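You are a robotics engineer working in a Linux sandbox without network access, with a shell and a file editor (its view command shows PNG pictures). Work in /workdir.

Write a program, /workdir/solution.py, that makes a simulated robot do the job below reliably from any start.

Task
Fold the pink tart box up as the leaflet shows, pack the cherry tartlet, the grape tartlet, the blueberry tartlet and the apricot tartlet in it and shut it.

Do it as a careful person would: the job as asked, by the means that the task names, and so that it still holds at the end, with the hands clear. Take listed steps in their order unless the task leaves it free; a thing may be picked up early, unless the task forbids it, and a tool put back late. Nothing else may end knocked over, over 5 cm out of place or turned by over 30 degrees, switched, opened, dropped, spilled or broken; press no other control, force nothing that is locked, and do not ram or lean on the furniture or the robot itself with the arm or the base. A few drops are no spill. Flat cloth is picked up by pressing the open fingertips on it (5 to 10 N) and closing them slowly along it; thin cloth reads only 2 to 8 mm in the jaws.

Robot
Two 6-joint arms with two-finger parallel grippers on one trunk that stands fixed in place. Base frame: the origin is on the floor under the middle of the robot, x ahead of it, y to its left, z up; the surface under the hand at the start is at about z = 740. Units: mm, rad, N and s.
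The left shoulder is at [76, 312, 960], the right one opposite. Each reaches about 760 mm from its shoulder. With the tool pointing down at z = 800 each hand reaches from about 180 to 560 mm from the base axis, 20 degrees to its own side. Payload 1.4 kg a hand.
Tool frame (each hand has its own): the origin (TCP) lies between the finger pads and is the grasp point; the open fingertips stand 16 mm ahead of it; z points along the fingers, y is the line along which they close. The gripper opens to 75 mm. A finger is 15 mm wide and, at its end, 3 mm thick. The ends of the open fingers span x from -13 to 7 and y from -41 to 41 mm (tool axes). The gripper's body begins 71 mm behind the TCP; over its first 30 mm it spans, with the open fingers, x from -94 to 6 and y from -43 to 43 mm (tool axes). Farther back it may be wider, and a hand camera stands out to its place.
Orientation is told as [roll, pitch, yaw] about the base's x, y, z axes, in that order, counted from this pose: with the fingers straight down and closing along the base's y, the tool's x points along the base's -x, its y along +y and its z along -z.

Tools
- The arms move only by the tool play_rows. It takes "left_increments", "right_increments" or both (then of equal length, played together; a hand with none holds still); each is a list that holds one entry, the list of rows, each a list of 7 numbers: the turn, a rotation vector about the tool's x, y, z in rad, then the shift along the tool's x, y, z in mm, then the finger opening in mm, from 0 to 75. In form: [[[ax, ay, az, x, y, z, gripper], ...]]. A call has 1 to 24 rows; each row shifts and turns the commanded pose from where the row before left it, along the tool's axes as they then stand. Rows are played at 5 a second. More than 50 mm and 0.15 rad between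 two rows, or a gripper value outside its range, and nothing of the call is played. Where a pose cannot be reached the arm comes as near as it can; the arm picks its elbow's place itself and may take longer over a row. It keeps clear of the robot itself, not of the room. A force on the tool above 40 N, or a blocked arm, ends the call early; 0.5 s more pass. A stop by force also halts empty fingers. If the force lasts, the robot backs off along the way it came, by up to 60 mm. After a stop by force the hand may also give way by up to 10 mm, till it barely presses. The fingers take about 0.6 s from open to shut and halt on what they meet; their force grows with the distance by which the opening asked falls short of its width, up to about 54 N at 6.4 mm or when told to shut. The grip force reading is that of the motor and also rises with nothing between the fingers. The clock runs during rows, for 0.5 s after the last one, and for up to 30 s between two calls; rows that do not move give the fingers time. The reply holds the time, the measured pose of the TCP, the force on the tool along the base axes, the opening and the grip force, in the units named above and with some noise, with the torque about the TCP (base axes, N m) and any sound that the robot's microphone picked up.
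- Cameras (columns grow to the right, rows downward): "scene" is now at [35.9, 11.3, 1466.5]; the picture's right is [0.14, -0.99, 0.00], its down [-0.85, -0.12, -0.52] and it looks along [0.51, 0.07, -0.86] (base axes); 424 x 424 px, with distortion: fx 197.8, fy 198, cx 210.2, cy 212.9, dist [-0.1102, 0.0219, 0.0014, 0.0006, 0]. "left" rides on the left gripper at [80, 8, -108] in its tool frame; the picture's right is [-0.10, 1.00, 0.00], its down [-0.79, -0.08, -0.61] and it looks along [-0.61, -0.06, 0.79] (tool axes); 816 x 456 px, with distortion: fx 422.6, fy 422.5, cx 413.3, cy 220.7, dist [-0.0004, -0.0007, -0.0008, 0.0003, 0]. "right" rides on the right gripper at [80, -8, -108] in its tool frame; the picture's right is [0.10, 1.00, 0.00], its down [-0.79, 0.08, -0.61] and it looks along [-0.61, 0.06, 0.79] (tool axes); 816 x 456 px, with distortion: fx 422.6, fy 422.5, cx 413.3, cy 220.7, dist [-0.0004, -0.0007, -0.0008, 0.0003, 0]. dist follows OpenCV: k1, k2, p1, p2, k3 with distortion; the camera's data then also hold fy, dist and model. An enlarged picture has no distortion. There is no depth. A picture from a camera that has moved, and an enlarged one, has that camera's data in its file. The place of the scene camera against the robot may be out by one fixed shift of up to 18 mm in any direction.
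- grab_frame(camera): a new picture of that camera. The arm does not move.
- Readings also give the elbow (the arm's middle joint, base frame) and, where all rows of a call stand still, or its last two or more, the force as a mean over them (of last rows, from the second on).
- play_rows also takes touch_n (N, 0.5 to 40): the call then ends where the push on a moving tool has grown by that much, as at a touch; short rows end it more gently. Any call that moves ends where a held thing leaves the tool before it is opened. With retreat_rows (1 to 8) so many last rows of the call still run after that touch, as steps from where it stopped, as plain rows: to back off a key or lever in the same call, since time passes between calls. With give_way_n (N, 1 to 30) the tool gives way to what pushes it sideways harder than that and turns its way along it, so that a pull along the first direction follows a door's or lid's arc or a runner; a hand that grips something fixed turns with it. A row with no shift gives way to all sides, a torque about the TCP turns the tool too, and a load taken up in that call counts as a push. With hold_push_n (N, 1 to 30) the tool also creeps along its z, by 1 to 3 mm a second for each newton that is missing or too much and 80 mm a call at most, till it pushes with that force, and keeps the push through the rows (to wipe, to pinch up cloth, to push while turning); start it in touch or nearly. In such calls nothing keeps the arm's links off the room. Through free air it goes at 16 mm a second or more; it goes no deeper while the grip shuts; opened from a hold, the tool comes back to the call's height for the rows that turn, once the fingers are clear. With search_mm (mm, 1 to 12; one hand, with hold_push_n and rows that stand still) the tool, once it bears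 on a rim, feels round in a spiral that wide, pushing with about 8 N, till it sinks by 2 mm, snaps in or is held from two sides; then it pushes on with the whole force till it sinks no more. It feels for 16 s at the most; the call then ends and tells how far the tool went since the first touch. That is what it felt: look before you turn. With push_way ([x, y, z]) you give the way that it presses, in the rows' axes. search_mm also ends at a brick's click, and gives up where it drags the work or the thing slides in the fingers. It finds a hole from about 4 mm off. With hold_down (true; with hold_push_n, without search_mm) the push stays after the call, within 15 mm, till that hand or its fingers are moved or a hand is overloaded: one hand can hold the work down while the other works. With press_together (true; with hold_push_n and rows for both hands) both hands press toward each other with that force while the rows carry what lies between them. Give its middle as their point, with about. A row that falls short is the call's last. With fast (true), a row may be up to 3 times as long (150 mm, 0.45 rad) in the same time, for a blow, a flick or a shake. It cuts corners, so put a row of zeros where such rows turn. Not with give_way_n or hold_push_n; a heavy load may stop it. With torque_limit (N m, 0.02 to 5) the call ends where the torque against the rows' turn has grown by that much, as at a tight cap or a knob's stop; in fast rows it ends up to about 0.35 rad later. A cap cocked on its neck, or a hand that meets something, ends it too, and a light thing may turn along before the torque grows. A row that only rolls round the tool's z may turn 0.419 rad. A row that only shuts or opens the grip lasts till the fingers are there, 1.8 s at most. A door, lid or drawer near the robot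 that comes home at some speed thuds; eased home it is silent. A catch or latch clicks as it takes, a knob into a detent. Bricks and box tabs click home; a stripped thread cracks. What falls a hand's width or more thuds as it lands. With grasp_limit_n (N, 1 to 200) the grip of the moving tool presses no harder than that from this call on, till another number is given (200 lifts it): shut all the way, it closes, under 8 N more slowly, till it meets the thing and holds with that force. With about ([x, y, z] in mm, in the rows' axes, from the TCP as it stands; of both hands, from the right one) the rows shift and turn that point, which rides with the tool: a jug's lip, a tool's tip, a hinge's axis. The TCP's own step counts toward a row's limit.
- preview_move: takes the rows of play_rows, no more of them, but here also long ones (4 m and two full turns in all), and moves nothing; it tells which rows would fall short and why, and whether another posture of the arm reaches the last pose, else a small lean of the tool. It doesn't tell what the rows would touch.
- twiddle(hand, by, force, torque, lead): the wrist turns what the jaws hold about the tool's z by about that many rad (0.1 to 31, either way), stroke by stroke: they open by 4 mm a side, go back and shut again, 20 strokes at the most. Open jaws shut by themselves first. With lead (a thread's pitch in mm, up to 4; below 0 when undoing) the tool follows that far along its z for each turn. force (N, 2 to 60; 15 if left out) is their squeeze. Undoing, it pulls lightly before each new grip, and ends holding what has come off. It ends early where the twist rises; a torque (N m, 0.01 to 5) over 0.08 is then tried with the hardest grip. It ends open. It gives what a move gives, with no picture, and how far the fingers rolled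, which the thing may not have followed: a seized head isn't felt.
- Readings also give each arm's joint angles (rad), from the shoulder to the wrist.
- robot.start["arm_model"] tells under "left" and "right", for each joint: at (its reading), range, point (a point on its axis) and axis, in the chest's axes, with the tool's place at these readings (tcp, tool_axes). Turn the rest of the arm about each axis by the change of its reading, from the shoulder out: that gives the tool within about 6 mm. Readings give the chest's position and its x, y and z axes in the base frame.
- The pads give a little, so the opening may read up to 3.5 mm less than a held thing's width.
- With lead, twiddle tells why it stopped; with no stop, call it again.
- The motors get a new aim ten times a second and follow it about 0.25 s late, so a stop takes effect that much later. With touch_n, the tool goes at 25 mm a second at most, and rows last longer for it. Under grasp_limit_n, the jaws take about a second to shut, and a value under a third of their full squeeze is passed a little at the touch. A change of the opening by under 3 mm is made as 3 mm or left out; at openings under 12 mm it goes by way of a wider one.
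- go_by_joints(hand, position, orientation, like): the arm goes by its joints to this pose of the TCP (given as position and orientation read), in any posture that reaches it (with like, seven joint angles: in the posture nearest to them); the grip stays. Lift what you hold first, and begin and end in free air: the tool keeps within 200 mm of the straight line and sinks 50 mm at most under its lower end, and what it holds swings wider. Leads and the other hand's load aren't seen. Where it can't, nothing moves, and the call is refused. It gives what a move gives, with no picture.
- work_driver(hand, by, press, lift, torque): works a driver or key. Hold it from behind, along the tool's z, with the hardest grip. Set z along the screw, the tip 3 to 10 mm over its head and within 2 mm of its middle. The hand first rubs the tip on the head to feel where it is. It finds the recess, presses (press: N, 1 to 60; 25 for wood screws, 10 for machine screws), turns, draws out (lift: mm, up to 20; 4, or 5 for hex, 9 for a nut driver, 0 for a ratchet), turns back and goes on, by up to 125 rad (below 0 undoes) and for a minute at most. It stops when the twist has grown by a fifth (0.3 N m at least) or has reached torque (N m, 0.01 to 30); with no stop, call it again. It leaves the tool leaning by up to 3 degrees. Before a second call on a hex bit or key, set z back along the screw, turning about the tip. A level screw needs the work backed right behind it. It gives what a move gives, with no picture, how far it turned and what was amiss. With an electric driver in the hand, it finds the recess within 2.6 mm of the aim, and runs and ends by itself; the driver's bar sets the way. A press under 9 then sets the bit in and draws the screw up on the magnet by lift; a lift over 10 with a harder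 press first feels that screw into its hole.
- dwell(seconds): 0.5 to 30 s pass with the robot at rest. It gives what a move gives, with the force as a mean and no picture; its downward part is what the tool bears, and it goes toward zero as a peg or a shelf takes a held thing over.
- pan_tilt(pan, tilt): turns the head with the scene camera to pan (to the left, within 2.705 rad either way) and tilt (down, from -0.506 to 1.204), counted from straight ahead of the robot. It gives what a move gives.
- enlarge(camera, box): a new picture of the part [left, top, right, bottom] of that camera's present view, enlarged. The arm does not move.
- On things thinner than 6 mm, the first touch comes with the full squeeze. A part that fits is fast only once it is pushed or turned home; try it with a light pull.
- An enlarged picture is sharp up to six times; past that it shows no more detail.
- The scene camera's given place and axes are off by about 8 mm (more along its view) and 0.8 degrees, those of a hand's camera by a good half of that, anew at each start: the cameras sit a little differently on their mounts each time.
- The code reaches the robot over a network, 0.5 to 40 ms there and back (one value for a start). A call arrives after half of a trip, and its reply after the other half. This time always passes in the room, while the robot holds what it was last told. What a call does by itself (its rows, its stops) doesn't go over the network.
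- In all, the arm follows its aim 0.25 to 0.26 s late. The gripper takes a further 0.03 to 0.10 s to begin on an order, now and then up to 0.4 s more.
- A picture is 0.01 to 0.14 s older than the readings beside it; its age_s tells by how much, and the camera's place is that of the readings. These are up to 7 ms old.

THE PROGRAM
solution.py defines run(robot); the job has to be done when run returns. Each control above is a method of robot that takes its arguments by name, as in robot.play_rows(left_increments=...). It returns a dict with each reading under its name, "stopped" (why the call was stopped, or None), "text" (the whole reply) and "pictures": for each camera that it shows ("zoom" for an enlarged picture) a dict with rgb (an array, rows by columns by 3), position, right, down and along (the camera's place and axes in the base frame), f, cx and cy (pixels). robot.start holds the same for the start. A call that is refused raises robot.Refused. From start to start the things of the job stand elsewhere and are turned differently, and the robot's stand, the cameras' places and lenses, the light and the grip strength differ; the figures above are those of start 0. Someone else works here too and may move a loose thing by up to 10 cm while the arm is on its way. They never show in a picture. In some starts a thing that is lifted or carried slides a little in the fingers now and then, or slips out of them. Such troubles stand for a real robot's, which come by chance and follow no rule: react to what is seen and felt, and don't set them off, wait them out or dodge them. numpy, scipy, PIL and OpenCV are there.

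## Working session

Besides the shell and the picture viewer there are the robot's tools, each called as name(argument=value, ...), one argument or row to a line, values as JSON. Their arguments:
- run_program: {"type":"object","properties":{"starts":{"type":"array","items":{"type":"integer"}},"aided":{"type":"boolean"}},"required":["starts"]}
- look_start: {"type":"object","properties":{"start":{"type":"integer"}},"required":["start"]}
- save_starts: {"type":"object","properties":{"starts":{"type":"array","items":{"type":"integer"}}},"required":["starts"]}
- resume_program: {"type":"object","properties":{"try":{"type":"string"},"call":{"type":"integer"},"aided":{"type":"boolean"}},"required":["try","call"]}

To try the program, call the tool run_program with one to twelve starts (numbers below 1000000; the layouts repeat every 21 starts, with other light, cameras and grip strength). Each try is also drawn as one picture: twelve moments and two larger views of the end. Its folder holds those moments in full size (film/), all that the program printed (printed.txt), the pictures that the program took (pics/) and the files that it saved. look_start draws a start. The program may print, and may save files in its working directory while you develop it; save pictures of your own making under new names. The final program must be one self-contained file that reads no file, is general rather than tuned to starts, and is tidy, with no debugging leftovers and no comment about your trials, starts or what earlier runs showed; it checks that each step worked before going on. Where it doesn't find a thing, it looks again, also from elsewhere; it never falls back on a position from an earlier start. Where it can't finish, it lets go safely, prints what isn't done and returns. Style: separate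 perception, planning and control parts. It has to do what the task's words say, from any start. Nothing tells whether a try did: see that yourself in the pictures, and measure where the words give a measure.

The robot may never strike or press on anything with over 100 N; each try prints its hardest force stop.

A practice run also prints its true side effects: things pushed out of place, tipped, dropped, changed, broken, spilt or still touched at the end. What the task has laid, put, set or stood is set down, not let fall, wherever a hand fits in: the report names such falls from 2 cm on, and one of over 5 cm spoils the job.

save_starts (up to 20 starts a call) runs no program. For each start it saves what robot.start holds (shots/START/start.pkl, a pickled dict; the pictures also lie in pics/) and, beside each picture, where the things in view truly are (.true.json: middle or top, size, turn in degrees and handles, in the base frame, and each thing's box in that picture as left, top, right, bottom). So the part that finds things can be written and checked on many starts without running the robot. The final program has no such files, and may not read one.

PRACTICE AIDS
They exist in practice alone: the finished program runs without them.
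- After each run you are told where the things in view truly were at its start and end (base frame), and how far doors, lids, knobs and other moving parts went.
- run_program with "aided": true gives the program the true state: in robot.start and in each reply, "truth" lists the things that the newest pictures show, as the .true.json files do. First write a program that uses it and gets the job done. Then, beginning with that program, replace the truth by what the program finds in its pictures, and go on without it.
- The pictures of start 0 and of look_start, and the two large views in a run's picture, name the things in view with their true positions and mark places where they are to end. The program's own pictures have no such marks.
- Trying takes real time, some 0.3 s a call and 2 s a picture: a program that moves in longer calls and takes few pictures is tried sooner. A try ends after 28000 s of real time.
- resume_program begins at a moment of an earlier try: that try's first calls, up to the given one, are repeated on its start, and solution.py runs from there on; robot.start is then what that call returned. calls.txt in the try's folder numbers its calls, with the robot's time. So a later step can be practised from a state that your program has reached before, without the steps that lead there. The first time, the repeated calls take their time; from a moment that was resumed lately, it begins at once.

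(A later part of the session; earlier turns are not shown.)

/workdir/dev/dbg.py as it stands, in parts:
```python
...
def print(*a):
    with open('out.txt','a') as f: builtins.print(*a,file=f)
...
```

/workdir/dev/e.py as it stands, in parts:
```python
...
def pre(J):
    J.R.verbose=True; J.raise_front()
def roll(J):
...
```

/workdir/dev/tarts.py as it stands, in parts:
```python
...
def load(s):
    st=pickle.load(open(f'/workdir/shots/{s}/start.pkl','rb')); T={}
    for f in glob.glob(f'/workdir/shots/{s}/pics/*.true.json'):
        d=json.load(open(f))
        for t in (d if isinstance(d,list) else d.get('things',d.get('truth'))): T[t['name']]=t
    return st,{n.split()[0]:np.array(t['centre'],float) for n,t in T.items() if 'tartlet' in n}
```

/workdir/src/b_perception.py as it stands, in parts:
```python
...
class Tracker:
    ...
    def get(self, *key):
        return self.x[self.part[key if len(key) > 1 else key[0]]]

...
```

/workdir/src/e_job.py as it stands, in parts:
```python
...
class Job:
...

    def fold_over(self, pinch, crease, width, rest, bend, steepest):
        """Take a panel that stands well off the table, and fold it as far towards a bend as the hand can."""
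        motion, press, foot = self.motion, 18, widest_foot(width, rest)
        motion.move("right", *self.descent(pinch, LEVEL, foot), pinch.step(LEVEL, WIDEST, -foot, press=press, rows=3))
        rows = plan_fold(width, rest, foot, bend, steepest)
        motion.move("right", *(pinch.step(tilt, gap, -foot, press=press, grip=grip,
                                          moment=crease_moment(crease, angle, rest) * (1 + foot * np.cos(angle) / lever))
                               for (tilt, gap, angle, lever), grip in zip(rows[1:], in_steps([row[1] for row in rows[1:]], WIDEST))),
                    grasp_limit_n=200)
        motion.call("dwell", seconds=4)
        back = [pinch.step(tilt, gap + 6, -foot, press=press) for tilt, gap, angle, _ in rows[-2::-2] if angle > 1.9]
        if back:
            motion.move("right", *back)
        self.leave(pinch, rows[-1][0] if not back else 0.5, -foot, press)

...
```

run_program(
  starts=[0,1,4,6],
  aided=true,
)

```text
start 0: the program ran to its end; ended at 120 s after 74 calls; force stops 0; side effects: tart box inner is still touched; picture: runs/065_start0/film.png
truly, at the start (base frame, mm): pink tart box middle [360.0, -191.0, 742.0], turned 180.0 degrees; cherry tartlet middle [362.0, 165.0, 762.0], turned -51.0 degrees; pink tart box inside top [360.0, -193.0, 743.0], turned 180.0 degrees; grape tartlet middle [415.0, 98.0, 762.0], turned -28.0 degrees; blueberry tartlet middle [440.0, 228.0, 762.0], turned -5.0 degrees; apricot tartlet middle [494.0, 160.0, 762.0], turned 18.0 degrees; pink tart box front wall middle [360.0, -80.0, 741.0], turned to 0.0 degrees (shut 90.0, open 0.0); pink tart box right front ear middle [254.0, -79.0, 741.0], turned to 0.0 degrees (shut 90.0, open 0.0); pink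 tart box wall top middle [360.0, -52.0, 741.0], turned to -0.0 degrees (shut 90.0, open 0.0); pink tart box right side middle [254.0, -191.0, 742.0], turned to -0.0 degrees (shut 90.0, open 0.0); pink tart box inner wall middle [360.0, -25.0, 741.0], turned to -0.0 degrees (shut 90.0, open 0.0); pink tart box left front ear middle [466.0, -79.0, 741.0], turned to 0.0 degrees (shut 90.0, open 0.0); pink tart box left side middle [466.0, -191.0, 742.0], turned to -0.0 degrees (shut 90.0, open 0.0); pink tart box back wall middle [360.0, -303.0, 742.0], turned to -0.0 degrees (shut 90.0, open 0.0); pink tart box right back ear middle [254.0, -302.0, 742.0], turned to -0.0 degrees (shut 90.0, open 0.0); pink tart box left back ear middle [466.0, -302.0, 742.0], turned to -0.0 degrees (shut 90.0, open 0.0)
truly, at the end (base frame, mm): pink tart box middle [416.0, -182.0, 742.0], turned 179.0 degrees; cherry tartlet middle [362.0, 165.0, 762.0], turned -51.0 degrees; pink tart box inside top [416.0, -184.0, 743.0], turned 179.0 degrees; grape tartlet middle [415.0, 98.0, 762.0], turned -28.0 degrees; blueberry tartlet middle [440.0, 228.0, 762.0], turned -5.0 degrees; apricot tartlet middle [494.0, 160.0, 762.0], turned 18.0 degrees; pink tart box inner wall middle [419.0, -15.0, 741.0], turned to 0.1 degrees (shut 90.0, open 0.0); pink tart box wall top middle [418.0, -43.0, 741.0], turned to -0.1 degrees (shut 90.0, open 0.0); pink tart box front wall middle [418.0, -71.0, 741.0], turned to -0.0 degrees (shut 90.0, open 0.0); pink tart box right side middle [317.0, -180.0, 759.0], turned to 45.2 degrees (shut 90.0, open 0.0); pink tart box right front ear middle [319.0, -68.0, 759.0], turned to 0.0 degrees (shut 90.0, open 0.0); pink tart box left front ear middle [524.0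, -71.0, 742.0], turned to 0.0 degrees (shut 90.0, open 0.0); pink tart box right back ear middle [316.0, -291.0, 759.0], turned to 0.0 degrees (shut 90.0, open 0.0); pink tart box back wall middle [414.0, -293.0, 742.0], turned to 0.0 degrees (shut 90.0, open 0.0); pastry board middle [428.0, 163.0, 746.0], turned -51.0 degrees; pink tart box left side middle [522.0, -183.0, 742.0], turned to 0.0 degrees (shut 90.0, open 0.0)
truly, parts that move: pink tart box front wall turns from 90 (shut) to 0 (open) degrees: 0 at the start, 0 to 0 on the way, -0 at the end; pink tart box right front ear turns from 90 (shut) to 0 (open) degrees: 0 at the start, 0 to 0 on the way, 0 at the end; pink tart box wall top turns from 90 (shut) to 0 (open) degrees: -0 at the start, -0.1 to -0 on the way, -0.1 at the end; pink tart box right side turns from 90 (shut) to 0 (open) degrees: -0 at the start, -0 to 85.4 on the way, 45.2 at the end; pink tart box inner wall turns from 90 (shut) to 0 (open) degrees: -0 at the start, -0 to 0.1 on the way, 0.1 at the end; pink tart box left front ear turns from 90 (shut) to 0 (open) degrees: 0 at the start, 0 to 0 on the way, 0 at the end; pink tart box left side turns from 90 (shut) to 0 (open) degrees: -0 at the start, -0 to -0 on the way, 0 at the end; pink tart box back wall turns from 90 (shut) to 0 (open) degrees: -0 at the start, -0 to -0 on the way, 0 at the end

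start 1: the program ran to its end; ended at 980 s after 660 calls; force stops 0; side effects: none; picture: runs/065_start1/film.png
truly, at the start (base frame, mm): pink tart box middle [460.0, -191.0, 742.0], turned 180.0 degrees; cherry tartlet middle [558.0, 253.0, 762.0], turned 159.0 degrees; grape tartlet middle [478.0, 283.0, 762.0], turned -178.0 degrees; blueberry tartlet middle [523.0, 160.0, 762.0], turned -155.0 degrees; apricot tartlet middle [442.0, 190.0, 762.0], turned -132.0 degrees; pink tart box right front ear middle [354.0, -79.0, 741.0], turned to 0.0 degrees (shut 90.0, open 0.0); pink tart box right side middle [354.0, -191.0, 742.0], turned to -0.0 degrees (shut 90.0, open 0.0); pink tart box wall top middle [460.0, -52.0, 741.0], turned to -0.0 degrees (shut 90.0, open 0.0); pink tart box front wall middle [460.0, -80.0, 741.0], turned to 0.0 degrees (shut 90.0, open 0.0); pink tart box inner wall middle [460.0, -25.0, 741.0], turned to -0.0 degrees (shut 90.0, open 0.0); pink tart box right back ear middle [354.0, -302.0, 742.0], turned to -0.0 degrees (shut 90.0, open 0.0); pink tart box left front ear middle [566.0, -79.0, 741.0], turned to 0.0 degrees (shut 90.0, open 0.0); pink tart box back wall middle [460.0, -303.0, 742.0], turned to -0.0 degrees (shut 90.0, open 0.0); pink tart box left side middle [566.0, -192.0, 742.0], turned to -0.0 degrees (shut 90.0, open 0.0); pastry board middle [500.0, 222.0, 746.0], turned 159.0 degrees; pink tart box right lid wing middle [364.0, -412.0, 741.0], turned to 0.0 degrees (shut 90.0, open 0.0)
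truly, at the end (base frame, mm): pink tart box middle [395.0, -98.0, 741.0], turned 178.0 degrees; pink tart box inside top [395.0, -100.0, 743.0], turned 178.0 degrees; pink tart box wall top middle [398.0, -15.0, 790.0], turned to 90.7 degrees (shut 90.0, open 0.0); pink tart box front wall middle [398.0, -12.0, 766.0], turned to 89.4 degrees (shut 90.0, open 0.0); pink tart box inner wall middle [398.0, -19.0, 766.0], turned to 88.5 degrees (shut 90.0, open 0.0); pink tart box right front ear middle [346.0, -13.0, 766.0], turned to 89.6 degrees (shut 90.0, open 0.0); pink tart box left front ear middle [450.0, -17.0, 766.0], turned to 89.6 degrees (shut 90.0, open 0.0); pink tart box lid middle [395.0, -105.0, 787.0], turned to 94.7 degrees (shut 90.0, open 0.0); pink tart box right lid wing middle [320.0, -100.0, 768.0], turned to 96.7 degrees (shut 90.0, open 0.0); pink tart box right side middle [314.0, -96.0, 766.0], turned to 90.1 degrees (shut 90.0, open 0.0); pink tart box back wall middle [392.0, -186.0, 766.0], turned to 87.6 degrees (shut 90.0, open 0.0); pink tart box left side middle [477.0, -101.0, 766.0], turned to 89.6 degrees (shut 90.0, open 0.0); pink tart box left lid wing middle [472.0, -106.0, 768.0], turned to 90.6 degrees (shut 90.0, open 0.0); pink tart box right back ear middle [338.0, -180.0, 766.0], turned to 89.4 degrees (shut 90.0, open 0.0); pink tart box left back ear middle [446.0, -184.0, 766.0], turned to 89.6 degrees (shut 90.0, open 0.0); pastry board middle [500.0, 221.0, 746.0], turned 159.0 degrees
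truly, parts that move: pink tart box right front ear turns from 90 (shut) to 0 (open) degrees: 0 at the start, -78.7 to 153.3 on the way, 89.6 at the end; pink tart box right side turns from 90 (shut) to 0 (open) degrees: -0 at the start, -0 to 161 on the way, 90.1 at the end; pink tart box wall top turns from 90 (shut) to 0 (open) degrees: -0 at the start, -0.2 to 98.3 on the way, 90.7 at the end; pink tart box front wall turns from 90 (shut) to 0 (open) degrees: 0 at the start, 0 to 90.6 on the way, 89.4 at the end; pink tart box inner wall turns from 90 (shut) to 0 (open) degrees: -0 at the start, -0 to 110.5 on the way, 88.5 at the end; pink tart box right back ear turns from 90 (shut) to 0 (open) degrees: -0 at the start, -77.3 to 154.9 on the way, 89.4 at the end; pink tart box left front ear turns from 90 (shut) to 0 (open) degrees: 0 at the start, -29 to 156.4 on the way, 89.6 at the end; pink tart box back wall turns from 90 (shut) to 0 (open) degrees: -0 at the start, -0.3 to 90.5 on the way, 87.6 at the end

start 4: the program ran to its end; ended at 742 s after 459 calls; force stops 0; side effects: blueberry tartlet broken; picture: runs/065_start4/film.png
truly, at the start (base frame, mm): pink tart box middle [410.0, -241.0, 742.0], turned 180.0 degrees; cherry tartlet middle [407.0, 191.0, 762.0], turned 151.0 degrees; pink tart box inside top [410.0, -243.0, 743.0], turned 180.0 degrees; grape tartlet middle [332.0, 232.0, 762.0], turned 174.0 degrees; blueberry tartlet middle [359.0, 103.0, 762.0], turned -163.0 degrees; apricot tartlet middle [284.0, 145.0, 762.0], turned -140.0 degrees; pastry board middle [345.0, 168.0, 746.0], turned 151.0 degrees; pink tart box right front ear middle [304.0, -129.0, 741.0], turned to 0.0 degrees (shut 90.0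, open 0.0); pink tart box right side middle [304.0, -241.0, 742.0], turned to -0.0 degrees (shut 90.0, open 0.0); pink tart box front wall middle [410.0, -130.0, 741.0], turned to 0.0 degrees (shut 90.0, open 0.0); pink tart box wall top middle [410.0, -102.0, 741.0], turned to -0.0 degrees (shut 90.0, open 0.0); pink tart box inner wall middle [410.0, -75.0, 741.0], turned to -0.0 degrees (shut 90.0, open 0.0); pink tart box right back ear middle [304.0, -352.0, 742.0], turned to -0.0 degrees (shut 90.0, open 0.0); pink tart box left front ear middle [516.0, -129.0, 741.0], turned to 0.0 degrees (shut 90.0, open 0.0); pink tart box back wall middle [410.0, -353.0, 742.0], turned to -0.0 degrees (shut 90.0, open 0.0); pink tart box left side middle [516.0, -242.0, 742.0], turned to -0.0 degrees (shut 90.0, open 0.0)
truly, at the end (base frame, mm): pink tart box middle [381.0, -178.0, 742.0], turned 164.0 degrees; pink tart box inside top [381.0, -179.0, 743.0], turned 164.0 degrees; blueberry tartlet middle [348.0, 75.0, 761.0], turned -165.0 degrees; apricot tartlet middle [284.0, 145.0, 762.0], turned -140.0 degrees; pink tart box left lid wing middle [410.0, -415.0, 751.0], turned to 30.1 degrees (shut 90.0, open 0.0); pink tart box left side middle [459.0, -200.0, 766.0], turned to 90.5 degrees (shut 90.0, open 0.0); pink tart box wall top middle [404.0, -97.0, 791.0], turned to 90.2 degrees (shut 90.0, open 0.0); pink tart box inner wall middle [403.0, -101.0, 766.0], turned to 88.9 degrees (shut 90.0, open 0.0); pink tart box left back ear middle [411.0, -271.0, 766.0], turned to 93.9 degrees (shut 90.0, open 0.0); pink tart box left front ear middle [454.0, -112.0, 766.0], turned to 89.6 degrees (shut 90.0, open 0.0); pink tart box front wall middle [405.0, -94.0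, 766.0], turned to 89.4 degrees (shut 90.0, open 0.0); pink tart box right side middle [303.0, -155.0, 766.0], turned to 90.1 degrees (shut 90.0, open 0.0); pink tart box right front ear middle [354.0, -83.0, 766.0], turned to 89.6 degrees (shut 90.0, open 0.0); pink tart box right back ear middle [306.0, -245.0, 766.0], turned to 84.6 degrees (shut 90.0, open 0.0); pink tart box lid middle [321.0, -386.0, 741.0], turned to 0.0 degrees (shut 90.0, open 0.0); pink tart box back wall middle [351.0, -285.0, 742.0], turned to -0.0 degrees (shut 90.0, open 0.0)
truly, parts that move: pink tart box right front ear turns from 90 (shut) to 0 (open) degrees: 0 at the start, -78.9 to 156.6 on the way, 89.6 at the end; pink tart box right side turns from 90 (shut) to 0 (open) degrees: -0 at the start, -0 to 161.3 on the way, 90.1 at the end; pink tart box front wall turns from 90 (shut) to 0 (open) degrees: 0 at the start, 0 to 90.6 on the way, 89.4 at the end; pink tart box wall top turns from 90 (shut) to 0 (open) degrees: -0 at the start, -0.2 to 98.2 on the way, 90.2 at the end; pink tart box inner wall turns from 90 (shut) to 0 (open) degrees: -0 at the start, -0 to 110.4 on the way, 88.9 at the end; pink tart box right back ear turns from 90 (shut) to 0 (open) degrees: -0 at the start, -78.8 to 150.8 on the way, 84.6 at the end; pink tart box left front ear turns from 90 (shut) to 0 (open) degrees: 0 at the start, -54.3 to 157.6 on the way, 89.6 at the end; pink tart box back wall turns from 90 (shut) to 0 (open) degrees: -0 at the start, -0.2 to 0.5 on the way, -0 at the end

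start 6: the program ran to its end; ended at 1039 s after 674 calls; force stops 0; side effects: tart box flap is still touched; picture: runs/065_start6/film.png
truly, at the start (base frame, mm): pink tart box middle [410.0, -92.0, 742.0], turned -180.0 degrees; cherry tartlet middle [359.0, 411.0, 762.0], turned -124.0 degrees; pink tart box inside top [410.0, -94.0, 743.0], turned -180.0 degrees; grape tartlet middle [311.0, 340.0, 762.0], turned -101.0 degrees; blueberry tartlet middle [442.0, 356.0, 762.0], turned -78.0 degrees; apricot tartlet middle [394.0, 284.0, 762.0], turned -55.0 degrees; pink tart box right front ear middle [304.0, 20.0, 741.0], turned to 0.0 degrees (shut 90.0, open 0.0); pink tart box right side middle [304.0, -92.0, 742.0], turned to -0.0 degrees (shut 90.0, open 0.0); pink tart box front wall middle [410.0, 19.0, 741.0], turned to 0.0 degrees (shut 90.0, open 0.0); pink tart box wall top middle [410.0, 47.0, 741.0], turned to -0.0 degrees (shut 90.0, open 0.0); pink tart box inner wall middle [409.0, 74.0, 741.0], turned to -0.0 degrees (shut 90.0, open 0.0); pastry board middle [377.0, 348.0, 746.0], turned -124.0 degrees; pink tart box right back ear middle [304.0, -203.0, 742.0], turned to -0.0 degrees (shut 90.0, open 0.0); pink tart box back wall middle [410.0, -204.0, 742.0], turned to -0.0 degrees (shut 90.0, open 0.0); pink tart box left front ear middle [516.0, 20.0, 741.0], turned to 0.0 degrees (shut 90.0, open 0.0); pink tart box left side middle [516.0, -92.0, 742.0], turned to -0.0 degrees (shut 90.0, open 0.0)
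truly, at the end (base frame, mm): pink tart box middle [424.0, -76.0, 741.0], turned 179.0 degrees; pink tart box inside top [424.0, -78.0, 743.0], turned 179.0 degrees; pink tart box lid flap middle [426.0, 6.0, 817.0], turned to 57.5 degrees (shut 90.0, open 0.0); pink tart box inner wall middle [426.0, 20.0, 791.0], turned to 63.0 degrees (shut 90.0, open 0.0); pink tart box wall top middle [427.0, 44.0, 780.0], turned to 52.5 degrees (shut 90.0, open 0.0); pink tart box right front ear middle [374.0, 9.0, 765.0], turned to 88.0 degrees (shut 90.0, open 0.0); pink tart box front wall middle [427.0, 27.0, 759.0], turned to 46.0 degrees (shut 90.0, open 0.0); pink tart box left front ear middle [478.0, 7.0, 765.0], turned to 88.0 degrees (shut 90.0, open 0.0); pink tart box lid middle [424.0, -87.0, 810.0], turned to 79.6 degrees (shut 90.0, open 0.0); pink tart box right lid wing middle [348.0, -77.0, 793.0], turned to 94.5 degrees (shut 90.0, open 0.0); pink tart box right side middle [343.0, -74.0, 766.0], turned to 91.0 degrees (shut 90.0, open 0.0); pink tart box left lid wing middle [501.0, -81.0, 793.0], turned to 89.9 degrees (shut 90.0, open 0.0); pink tart box back wall middle [422.0, -164.0, 766.0], turned to 86.2 degrees (shut 90.0, open 0.0); pink tart box right back ear middle [368.0, -158.0, 765.0], turned to 89.4 degrees (shut 90.0, open 0.0); pink tart box left side middle [505.0, -78.0, 766.0], turned to 91.1 degrees (shut 90.0, open 0.0); pink tart box left back ear middle [475.0, -161.0, 765.0], turned to 89.4 degrees (shut 90.0, open 0.0)
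truly, parts that move: pink tart box right front ear turns from 90 (shut) to 0 (open) degrees: 0 at the start, -78.9 to 154.9 on the way, 88 at the end; pink tart box right side turns from 90 (shut) to 0 (open) degrees: -0 at the start, -0 to 161.4 on the way, 91 at the end; pink tart box front wall turns from 90 (shut) to 0 (open) degrees: 0 at the start, 0 to 90.6 on the way, 46 at the end; pink tart box wall top turns from 90 (shut) to 0 (open) degrees: -0 at the start, -0.2 to 98.2 on the way, 52.5 at the end; pink tart box inner wall turns from 90 (shut) to 0 (open) degrees: -0 at the start, -0 to 110.7 on the way, 63 at the end; pink tart box right back ear turns from 90 (shut) to 0 (open) degrees: -0 at the start, -78.9 to 152.6 on the way, 89.4 at the end; pink tart box back wall turns from 90 (shut) to 0 (open) degrees: -0 at the start, -0.4 to 90.8 on the way, 86.2 at the end; pink tart box left front ear turns from 90 (shut) to 0 (open) degrees: 0 at the start, -52 to 152.6 on the way, 88 at the end
```

```bash
cd /workdir; echo "## 0"; tail -12 runs/065_start0/out.txt | cut -c1-170; for s in 1 4 6; do echo "#### $s"; grep -E "^==|FAILED|cut short|SOUND|squeeze|^open|END" runs/065_start$s/out.txt | cut -c1-175; done
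```

```text
## 0
  look#65 r 0.93 113 err(-7,-7,-0) NS=34/34 score
#66 tilt_up r[-56 -0 2][-131 -1 1] e[-3 -1 -1] F[-3 2 16] g75/0 | (416,-182,1)y-1 
#67 tilt_up r[-58 -0 2][-122 -1 1] e[-3 -1 -1] F[-2 1 19] g65/8 | NS=35 
#68 tilt_up r[-60 -0 2][-117 -0 12] e[-0 -0 -1] F[-2 0 18] g57/6 | NS=52 
#69 tilt_up r[-63 -1 3][-109 -1 20] e[-1 -1 -2] F[-4 0 18] g50/0 | NS=67 
#70 tilt_up r[-68 -1 3][-104 -1 25] e[-7 -1 -3] F[-4 0 20] g42/0 | NS=78 
#72 press_again l[1 170 2] e[1 2 -1] F[-4 1 22] g0/41 | NS=85 
#72 tilt_up r[-79 -1 10][-103 -1 35] e[1 -1 -0] F[1 1 3] g35/6 | 
near side: a move was cut short (stopped in row 5 (right hand): the held thing left the tool; the commanded pose is now the measured one)
#73 get_clear r[-38 10 52][-82 7 84] e[-1 -4 -3] F[0 1 -2] g55/0 | (416,-182,2)y-1 NS=45 
FAILED the right arm cannot reach [ 358. -177.  849.] ['exp:2031', 'sides:1987', 'crease:1519', 'travel:1261', 'track_of:1226']
END 74 119.9 (416,-182,2)y-1 NS=45 
#### 1
== CP 38 t=56 prep | (417,-186,2)y0 
far side: a move was cut short (stopped in row 5 (right hand): the held thing left the tool; the commanded pose is now the measured one)
== CP 105 t=183 sides | (407,-185,2)y-3 NS=78 FS=65 NFE=-1 NBE=-1 
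== CP 165 t=259 sides2 | (404,-186,2)y-4 NS=96 FS=87 FFE=-13 FBE=-13 
== CP 215 t=331 ears | (411,-185,2)y-4 NS=86 FS=86 NFE=87 NBE=-16 FBE=-10 
== CP 246 t=369 pre | (412,-186,2)y-5 NS=90 FS=86 NFE=87 FFE=89 NBE=-16 FBE=-10 front=48 rim=1 inner=1 
squeeze 12 26.1 8.7 (412,-186,1)y-5 NS=90 FS=90 NFE=90 FFE=90 NBE=-16 FBE=-10 front=90 rim=97 inner=60  None
squeeze 22 24.3 18.1 (412,-186,1)y-5 NS=90 FS=89 NFE=90 FFE=90 NBE=-16 FBE=-10 front=90 rim=91 inner=69  None
squeeze 35 8.9 29.6 (412,-186,1)y-5 NS=90 FS=89 NFE=90 FFE=90 NBE=-16 FBE=-10 front=90 rim=70 inner=110  None
squeeze 5 9.3 7.2 (412,-186,1)y-5 NS=90 FS=89 NFE=90 FFE=90 NBE=-16 FBE=-10 front=90 rim=73 inner=107 
open (412,-186,1)y-5 NS=90 FS=89 NFE=90 FFE=90 NBE=-16 FBE=-10 front=90 rim=77 inner=102 
== CP 280 t=411 roll | (412,-186,2)y-5 NS=90 FS=89 NFE=90 FFE=90 NBE=-16 FBE=-10 front=90 rim=78 inner=101 
   SOUND 289 heard: click, click ['heard']
== CP 292 t=431 rim | (412,-187,1)y-5 NS=90 FS=89 NFE=90 FFE=90 NBE=-16 FBE=-10 front=89 rim=91 inner=88 
== CP 332 t=485 bears | (412,-187,1)y-5 NS=90 FS=89 NFE=90 FFE=90 NBE=88 FBE=90 front=89 rim=91 inner=88 
== CP 410 t=634 wings | (401,-175,2)y-10 NS=90 FS=89 NFE=90 FFE=90 FBE=90 front=89 rim=91 inner=88 FW=95 
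flap: a move was cut short (stopped in row 5 (right hand): the held thing left the tool; the commanded pose is now the measured one)
== CP 437 t=682 flap | (406,-165,2)y-10 NS=90 FS=89 FFE=90 NBE=87 FBE=90 front=89 rim=91 inner=88 flap=74 NW=97 
== CP 466 t=720 carry | (410,-166,1)y-9 NS=90 FS=89 NFE=90 FFE=90 NBE=88 FBE=90 front=89 rim=91 inner=88 FW=91 
== CP 479 t=751 near | (376,-128,1)y-4 NS=90 FS=89 NBE=87 FBE=89 back=32 lid=-2 flap=74 NW=97 FW=91 
== CP 576 t=887 pack | (376,-128,1)y-4 NS=90 FS=89 NFE=90 FFE=90 NBE=87 FBE=89 front=89 rim=91 inner=88 back=32 
== CP 609 t=926 lower | (376,-127,1)y-4 NS=90 FS=89 front=89 rim=91 inner=88 back=90 lid=67 flap=74 NW=97 FW=91 
== CP 645 t=956 tuck | (392,-101,1)y-2 NS=90 NFE=90 FFE=90 front=89 rim=91 inner=88 lid=91 flap=89 NW=97 FW=91 
== CP 660 t=980 press | (395,-98,1)y-2 NS=90 NFE=90 FFE=90 front=89 rim=91 inner=88 back=88 lid=95 flap=85 NW=97 
END 660 980.1 (395,-98,1)y-2 NS=90 NFE=90 FFE=90 front=89 rim=91 inner=88 back=88 lid=95 flap=85 NW=97 
#### 4
== CP 31 t=46 prep | (400,-193,2)y1 
far side: a move was cut short (stopped in row 5 (right hand): the held thing left the tool; the commanded pose is now the measured one)
== CP 105 t=188 sides | (396,-193,2)y0 NS=76 FS=78 FFE=-1 FBE=-1 
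== CP 155 t=256 sides2 | (396,-193,2)y0 NS=95 FS=91 FFE=-28 NBE=-44 FBE=-30 
== CP 204 t=328 ears | (412,-194,2)y-2 NS=85 FS=86 NFE=89 FFE=89 NBE=-16 
== CP 238 t=369 pre | (409,-193,2)y-2 NS=89 FS=86 NFE=89 FFE=90 NBE=-18 front=49 rim=1 inner=1 
squeeze 12 25.3 11.9 (409,-193,1)y-2 NS=90 FS=91 NFE=90 FFE=90 NBE=-18 FBE=-14 front=90 rim=97 inner=61  None
squeeze 22 24.6 19.0 (409,-193,1)y-2 NS=90 FS=91 NFE=90 FFE=90 NBE=-18 FBE=-14 front=90 rim=94 inner=64  None
squeeze 35 14.1 21.4 (409,-193,1)y-2 NS=90 FS=91 NFE=90 FFE=90 NBE=-18 FBE=-14 front=90 rim=70 inner=103  None
squeeze 50 9.0 51.7 (409,-193,1)y-2 NS=90 FS=91 NFE=90 FFE=90 NBE=-18 FBE=-14 front=90 rim=70 inner=110  None
squeeze 5 9.3 8.9 (409,-193,1)y-2 NS=90 FS=91 NFE=90 FFE=90 NBE=-18 FBE=-14 front=90 rim=72 inner=108 
open (409,-193,1)y-2 NS=90 FS=91 NFE=90 FFE=90 NBE=-18 FBE=-14 front=90 rim=76 inner=103 
== CP 271 t=410 roll | (409,-193,2)y-2 NS=90 FS=91 NFE=90 FFE=90 NBE=-18 FBE=-14 front=90 rim=77 inner=102 
   SOUND 276 heard: click, click ['heard']
== CP 279 t=427 rim | (409,-194,2)y-2 NS=90 FS=91 NFE=90 FFE=90 NBE=-18 FBE=-14 front=89 rim=90 inner=89 
== CP 319 t=480 bears | (409,-194,1)y-2 NS=90 FS=90 NFE=90 FFE=90 NBE=85 FBE=94 front=89 rim=90 inner=89 
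FAILED the far wing does not stay up ['exp:2031', 'wings:2012', 'crease:1536']
END 459 741.8 (381,-178,2)y-16 NS=90 FS=90 NFE=90 FFE=90 NBE=85 FBE=94 front=89 rim=90 inner=89 FW=30 
#### 6
== CP 38 t=57 prep | (391,-185,2)y-2 
far side: a move was cut short (stopped in row 5 (right hand): the held thing left the tool; the commanded pose is now the measured one)
== CP 121 t=212 sides | (386,-185,2)y-3 NS=68 FS=77 
== CP 165 t=274 sides2 | (387,-185,2)y-3 NS=94 FS=91 FFE=-27 NBE=-43 FBE=-30 
== CP 217 t=348 ears | (398,-184,2)y-5 NS=85 FS=86 NFE=88 NBE=-17 FBE=-14 
== CP 254 t=390 pre | (400,-184,2)y-5 NS=90 FS=86 NFE=88 FFE=87 NBE=-17 FBE=-14 front=48 rim=1 inner=1 
squeeze 12 24.1 9.8 (400,-184,1)y-5 NS=90 FS=90 NFE=90 FFE=90 NBE=-17 FBE=-14 front=90 rim=97 inner=60  None
squeeze 22 23.4 17.9 (400,-184,1)y-5 NS=90 FS=90 NFE=90 FFE=90 NBE=-17 FBE=-14 front=90 rim=95 inner=63  None
squeeze 35 21.1 29.5 (400,-184,1)y-5 NS=90 FS=90 NFE=90 FFE=90 NBE=-17 FBE=-14 front=90 rim=88 inner=73  None
squeeze 50 8.6 44.7 (400,-184,1)y-5 NS=90 FS=90 NFE=90 FFE=90 NBE=-17 FBE=-14 front=90 rim=69 inner=111  None
squeeze 5 9.2 8.7 (400,-184,1)y-5 NS=90 FS=90 NFE=90 FFE=90 NBE=-17 FBE=-14 front=90 rim=71 inner=109 
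open (400,-184,1)y-5 NS=90 FS=90 NFE=90 FFE=90 NBE=-17 FBE=-14 front=90 rim=70 inner=109 
== CP 287 t=431 roll | (400,-184,2)y-5 NS=90 FS=90 NFE=90 FFE=90 NBE=-17 FBE=-14 front=90 rim=70 inner=109 
== CP 299 t=450 rim | (399,-185,2)y-5 NS=90 FS=90 NFE=90 FFE=90 NBE=-17 FBE=-14 front=90 rim=70 inner=108 
== CP 339 t=503 bears | (400,-186,1)y-5 NS=90 FS=90 NFE=90 FFE=90 NBE=87 FBE=91 front=90 rim=70 inner=107 
== CP 441 t=699 wings | (387,-176,2)y-11 NS=90 FS=90 NFE=88 FFE=87 FBE=91 front=52 rim=54 inner=63 FW=96 
flap: a move was cut short (stopped in row 5 (right hand): the held thing left the tool; the commanded pose is now the measured one)
== CP 467 t=745 flap | (387,-163,2)y-11 NS=90 FS=90 NFE=87 FFE=87 NBE=86 FBE=90 inner=63 flap=59 NW=95 
== CP 496 t=783 carry | (389,-164,1)y-10 NS=89 FS=90 NFE=87 FFE=87 NBE=87 FBE=90 front=50 rim=54 inner=63 FW=90 
== CP 514 t=824 near | (380,-114,1)y-4 NS=89 FS=90 NBE=86 FBE=90 back=32 lid=-2 flap=59 NW=95 FW=90 
== CP 603 t=955 pack | (380,-114,1)y-4 NS=89 FS=90 NFE=87 FFE=87 NBE=86 FBE=90 front=50 rim=54 inner=62 back=32 
== CP 638 t=997 lower | (382,-113,1)y-5 NS=91 FS=90 NFE=88 rim=56 inner=63 back=90 lid=69 flap=59 NW=95 FW=90 
== CP 668 t=1023 tuck | (405,-93,1)y-3 NS=91 NFE=90 FFE=90 front=51 rim=48 inner=75 lid=74 flap=111 NW=95 FW=90 
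== CP 674 t=1039 press | (424,-76,1)y-1 NS=91 NFE=88 FFE=88 front=46 rim=52 inner=63 lid=80 flap=58 NW=94 FW=90 
END 674 1038.7 (424,-76,1)y-1 NS=91 NFE=88 FFE=88 front=46 rim=52 inner=63 lid=80 flap=58 NW=94 FW=90 
```

```bash
cd /workdir && awk '/roll \|/{f=1} /== CP.* rim/{exit} f' runs/065_start6/out.txt | cut -c1-130 | tail -n +2; awk '/roll \|/{f=1} /== CP.* rim/{exit} f' runs/065_start1/out.txt | cut -c1-130 | tail -n +2; echo; awk '/ears \|/{f=1} /== CP.* pre/{exit} f' runs/065_start4/out.txt | cut -c1-120 | tail -n +2 | sed 's/raise_front/rf/' | head -14; python3 - <<'E'
import json,glob
for t in json.load(open(glob.glob('/workdir/shots/4/pics/*scene.true.json')[0])):
    if 'tartlet' in t['name'] or 'board' in t['name']: print(t['name'],t.get('size'),t['centre'])
E
```

```text
Traceback (most recent call last):
  File "<stdin>", line 3, in <module>
TypeError: string indices must be integers, not 'str'
```

```bash
cd /workdir && awk '/bears \|/{f=1} f' runs/065_start4/out.txt | awk '/NW=9[0-9]\/|NW=8[5-9]\//{g=1} g' | grep -v "leave" | cut -c1-112 | sed 's/fold_over/fo/; s/tilt_up/tu/; s/ e\[[^]]*\]//' | head -48
```

```text
  look#355 r 0.78 42 err(0,-3,-0) NW=95/95 score
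  look#357 r 0.68 42 err(1,-4,-0) 
#358 prise r[66 -233 3][127 -234 -0] F[-5 0 17] g61/0 | 
#359 prise r[74 -234 3][120 -234 -0] F[-1 -1 18] g46/17 | (412,-194,2)y0 
#360 prise r[74 -233 4][99 -233 26] F[1 -0 11] g33/0 | (411,-194,2)y0 FW=5 
  look#363 r 0.75 46 err(-0,-4,-0) FW=5/5 score
#364 prise r[67 -234 3][128 -234 -0] F[-8 2 18] g61/0 | 
#365 prise r[75 -234 3][121 -235 0] F[-1 -1 18] g46/16 | (413,-194,2)y0 
#366 prise r[74 -233 5][99 -233 27] F[3 0 9] g34/0 | 
  look#369 r 0.70 45 err(1,-5,-1) FW=5/5 score
#370 prise r[67 -234 3][128 -234 -0] F[-6 1 17] g60/0 | 
#371 prise r[74 -234 3][120 -235 0] F[2 -1 18] g47/17 | (414,-194,2)y0 FW=6 
#372 prise r[73 -234 5][98 -234 27] F[4 1 8] g34/0 | 
  look#375 r 0.69 43 err(1,-6,-1) FW=5/5 score
#376 prise r[65 -234 3][126 -234 -0] F[-3 1 18] g61/0 | 
#377 prise r[75 -234 2][120 -235 -0] F[1 -0 18] g45/16 | (415,-194,2)y0 
#378 prise r[75 -234 5][100 -234 27] F[4 -0 7] g33/0 | (414,-193,2)y0 FW=7 
  look#381 r 0.71 45 err(1,-6,0) FW=7/7 score
#382 tu r[48 -235 2][122 -236 -0] F[4 -1 19] g75/0 | 
#383 tu r[50 -235 3][116 -235 1] F[4 -0 17] g67/11 | FW=9 
#384 tu r[54 -236 3][111 -236 15] F[2 1 16] g57/4 | (413,-192,2)y-1 FW=22 
#385 tu r[54 -235 4][102 -235 25] F[3 0 14] g52/0 | FW=8 
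#386 tu r[54 -234 5][93 -234 33] F[6 -0 7] g48/0 | 
#387 tu r[51 -237 3][80 -237 36] F[2 -0 14] g44/0 | (412,-192,2)y-2 
  look#391 r 0.78 47 err(1,-5,0) FW=7/8 score
#392 tu r[48 -234 2][122 -235 0] F[4 -0 21] g75/0 | 
#393 tu r[48 -234 3][117 -234 1] F[4 -0 16] g68/13 | FW=9 
#394 tu r[51 -235 4][111 -234 16] F[4 -0 18] g62/6 | FW=29 
#395 tu r[52 -234 4][102 -233 25] F[3 0 15] g54/0 | (410,-191,2)y-3 FW=12 
#396 tu r[52 -234 4][93 -233 34] F[4 -1 8] g51/0 | 
#397 tu r[49 -235 4][77 -235 36] F[2 1 13] g43/0 | (409,-191,2)y-3 
  look#401 r 0.75 45 err(-0,-5,-0) FW=11/12 score
#402 tu r[48 -235 2][123 -235 0] F[1 1 20] g75/0 | 
#403 tu r[49 -234 3][117 -234 2] F[3 0 16] g68/10 | FW=13 
#404 tu r[51 -235 3][111 -235 15] F[4 -1 16] g61/6 | FW=33 
#405 tu r[54 -235 4][103 -235 25] F[3 0 14] g53/0 | (408,-190,2)y-4 FW=12 
#406 tu r[54 -234 5][94 -233 33] F[6 -0 8] g49/0 | 
#407 tu r[50 -235 3][78 -235 34] F[1 0 13] g41/0 | (407,-189,2)y-4 
  look#411 r 0.75 45 err(1,-6,0) FW=11/12 score
#412 tu r[48 -235 2][123 -235 1] F[3 -0 22] g75/0 | 
#413 tu r[49 -234 3][116 -235 2] F[3 0 17] g68/7 | FW=13 
#414 tu r[52 -234 4][111 -234 15] F[3 -1 16] g61/7 | FW=35 
#415 tu r[53 -234 4][102 -234 25] F[3 -1 15] g53/1 | (405,-188,2)y-5 FW=39 
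#416 tu r[53 -234 5][92 -233 33] F[6 -1 8] g48/0 | (404,-188,2)y-6 FW=16 
#417 tu r[49 -236 3][76 -236 33] F[2 1 13] g41/0 | (402,-187,2)y-6 
  look#421 r 0.75 44 err(-0,-5,-0) FW=16/16 score
#422 tu r[48 -234 3][122 -234 1] F[0 1 20] g75/0 | 
#423 tu r[48 -234 3][116 -234 2] F[4 -1 15] g68/11 | FW=18 
```

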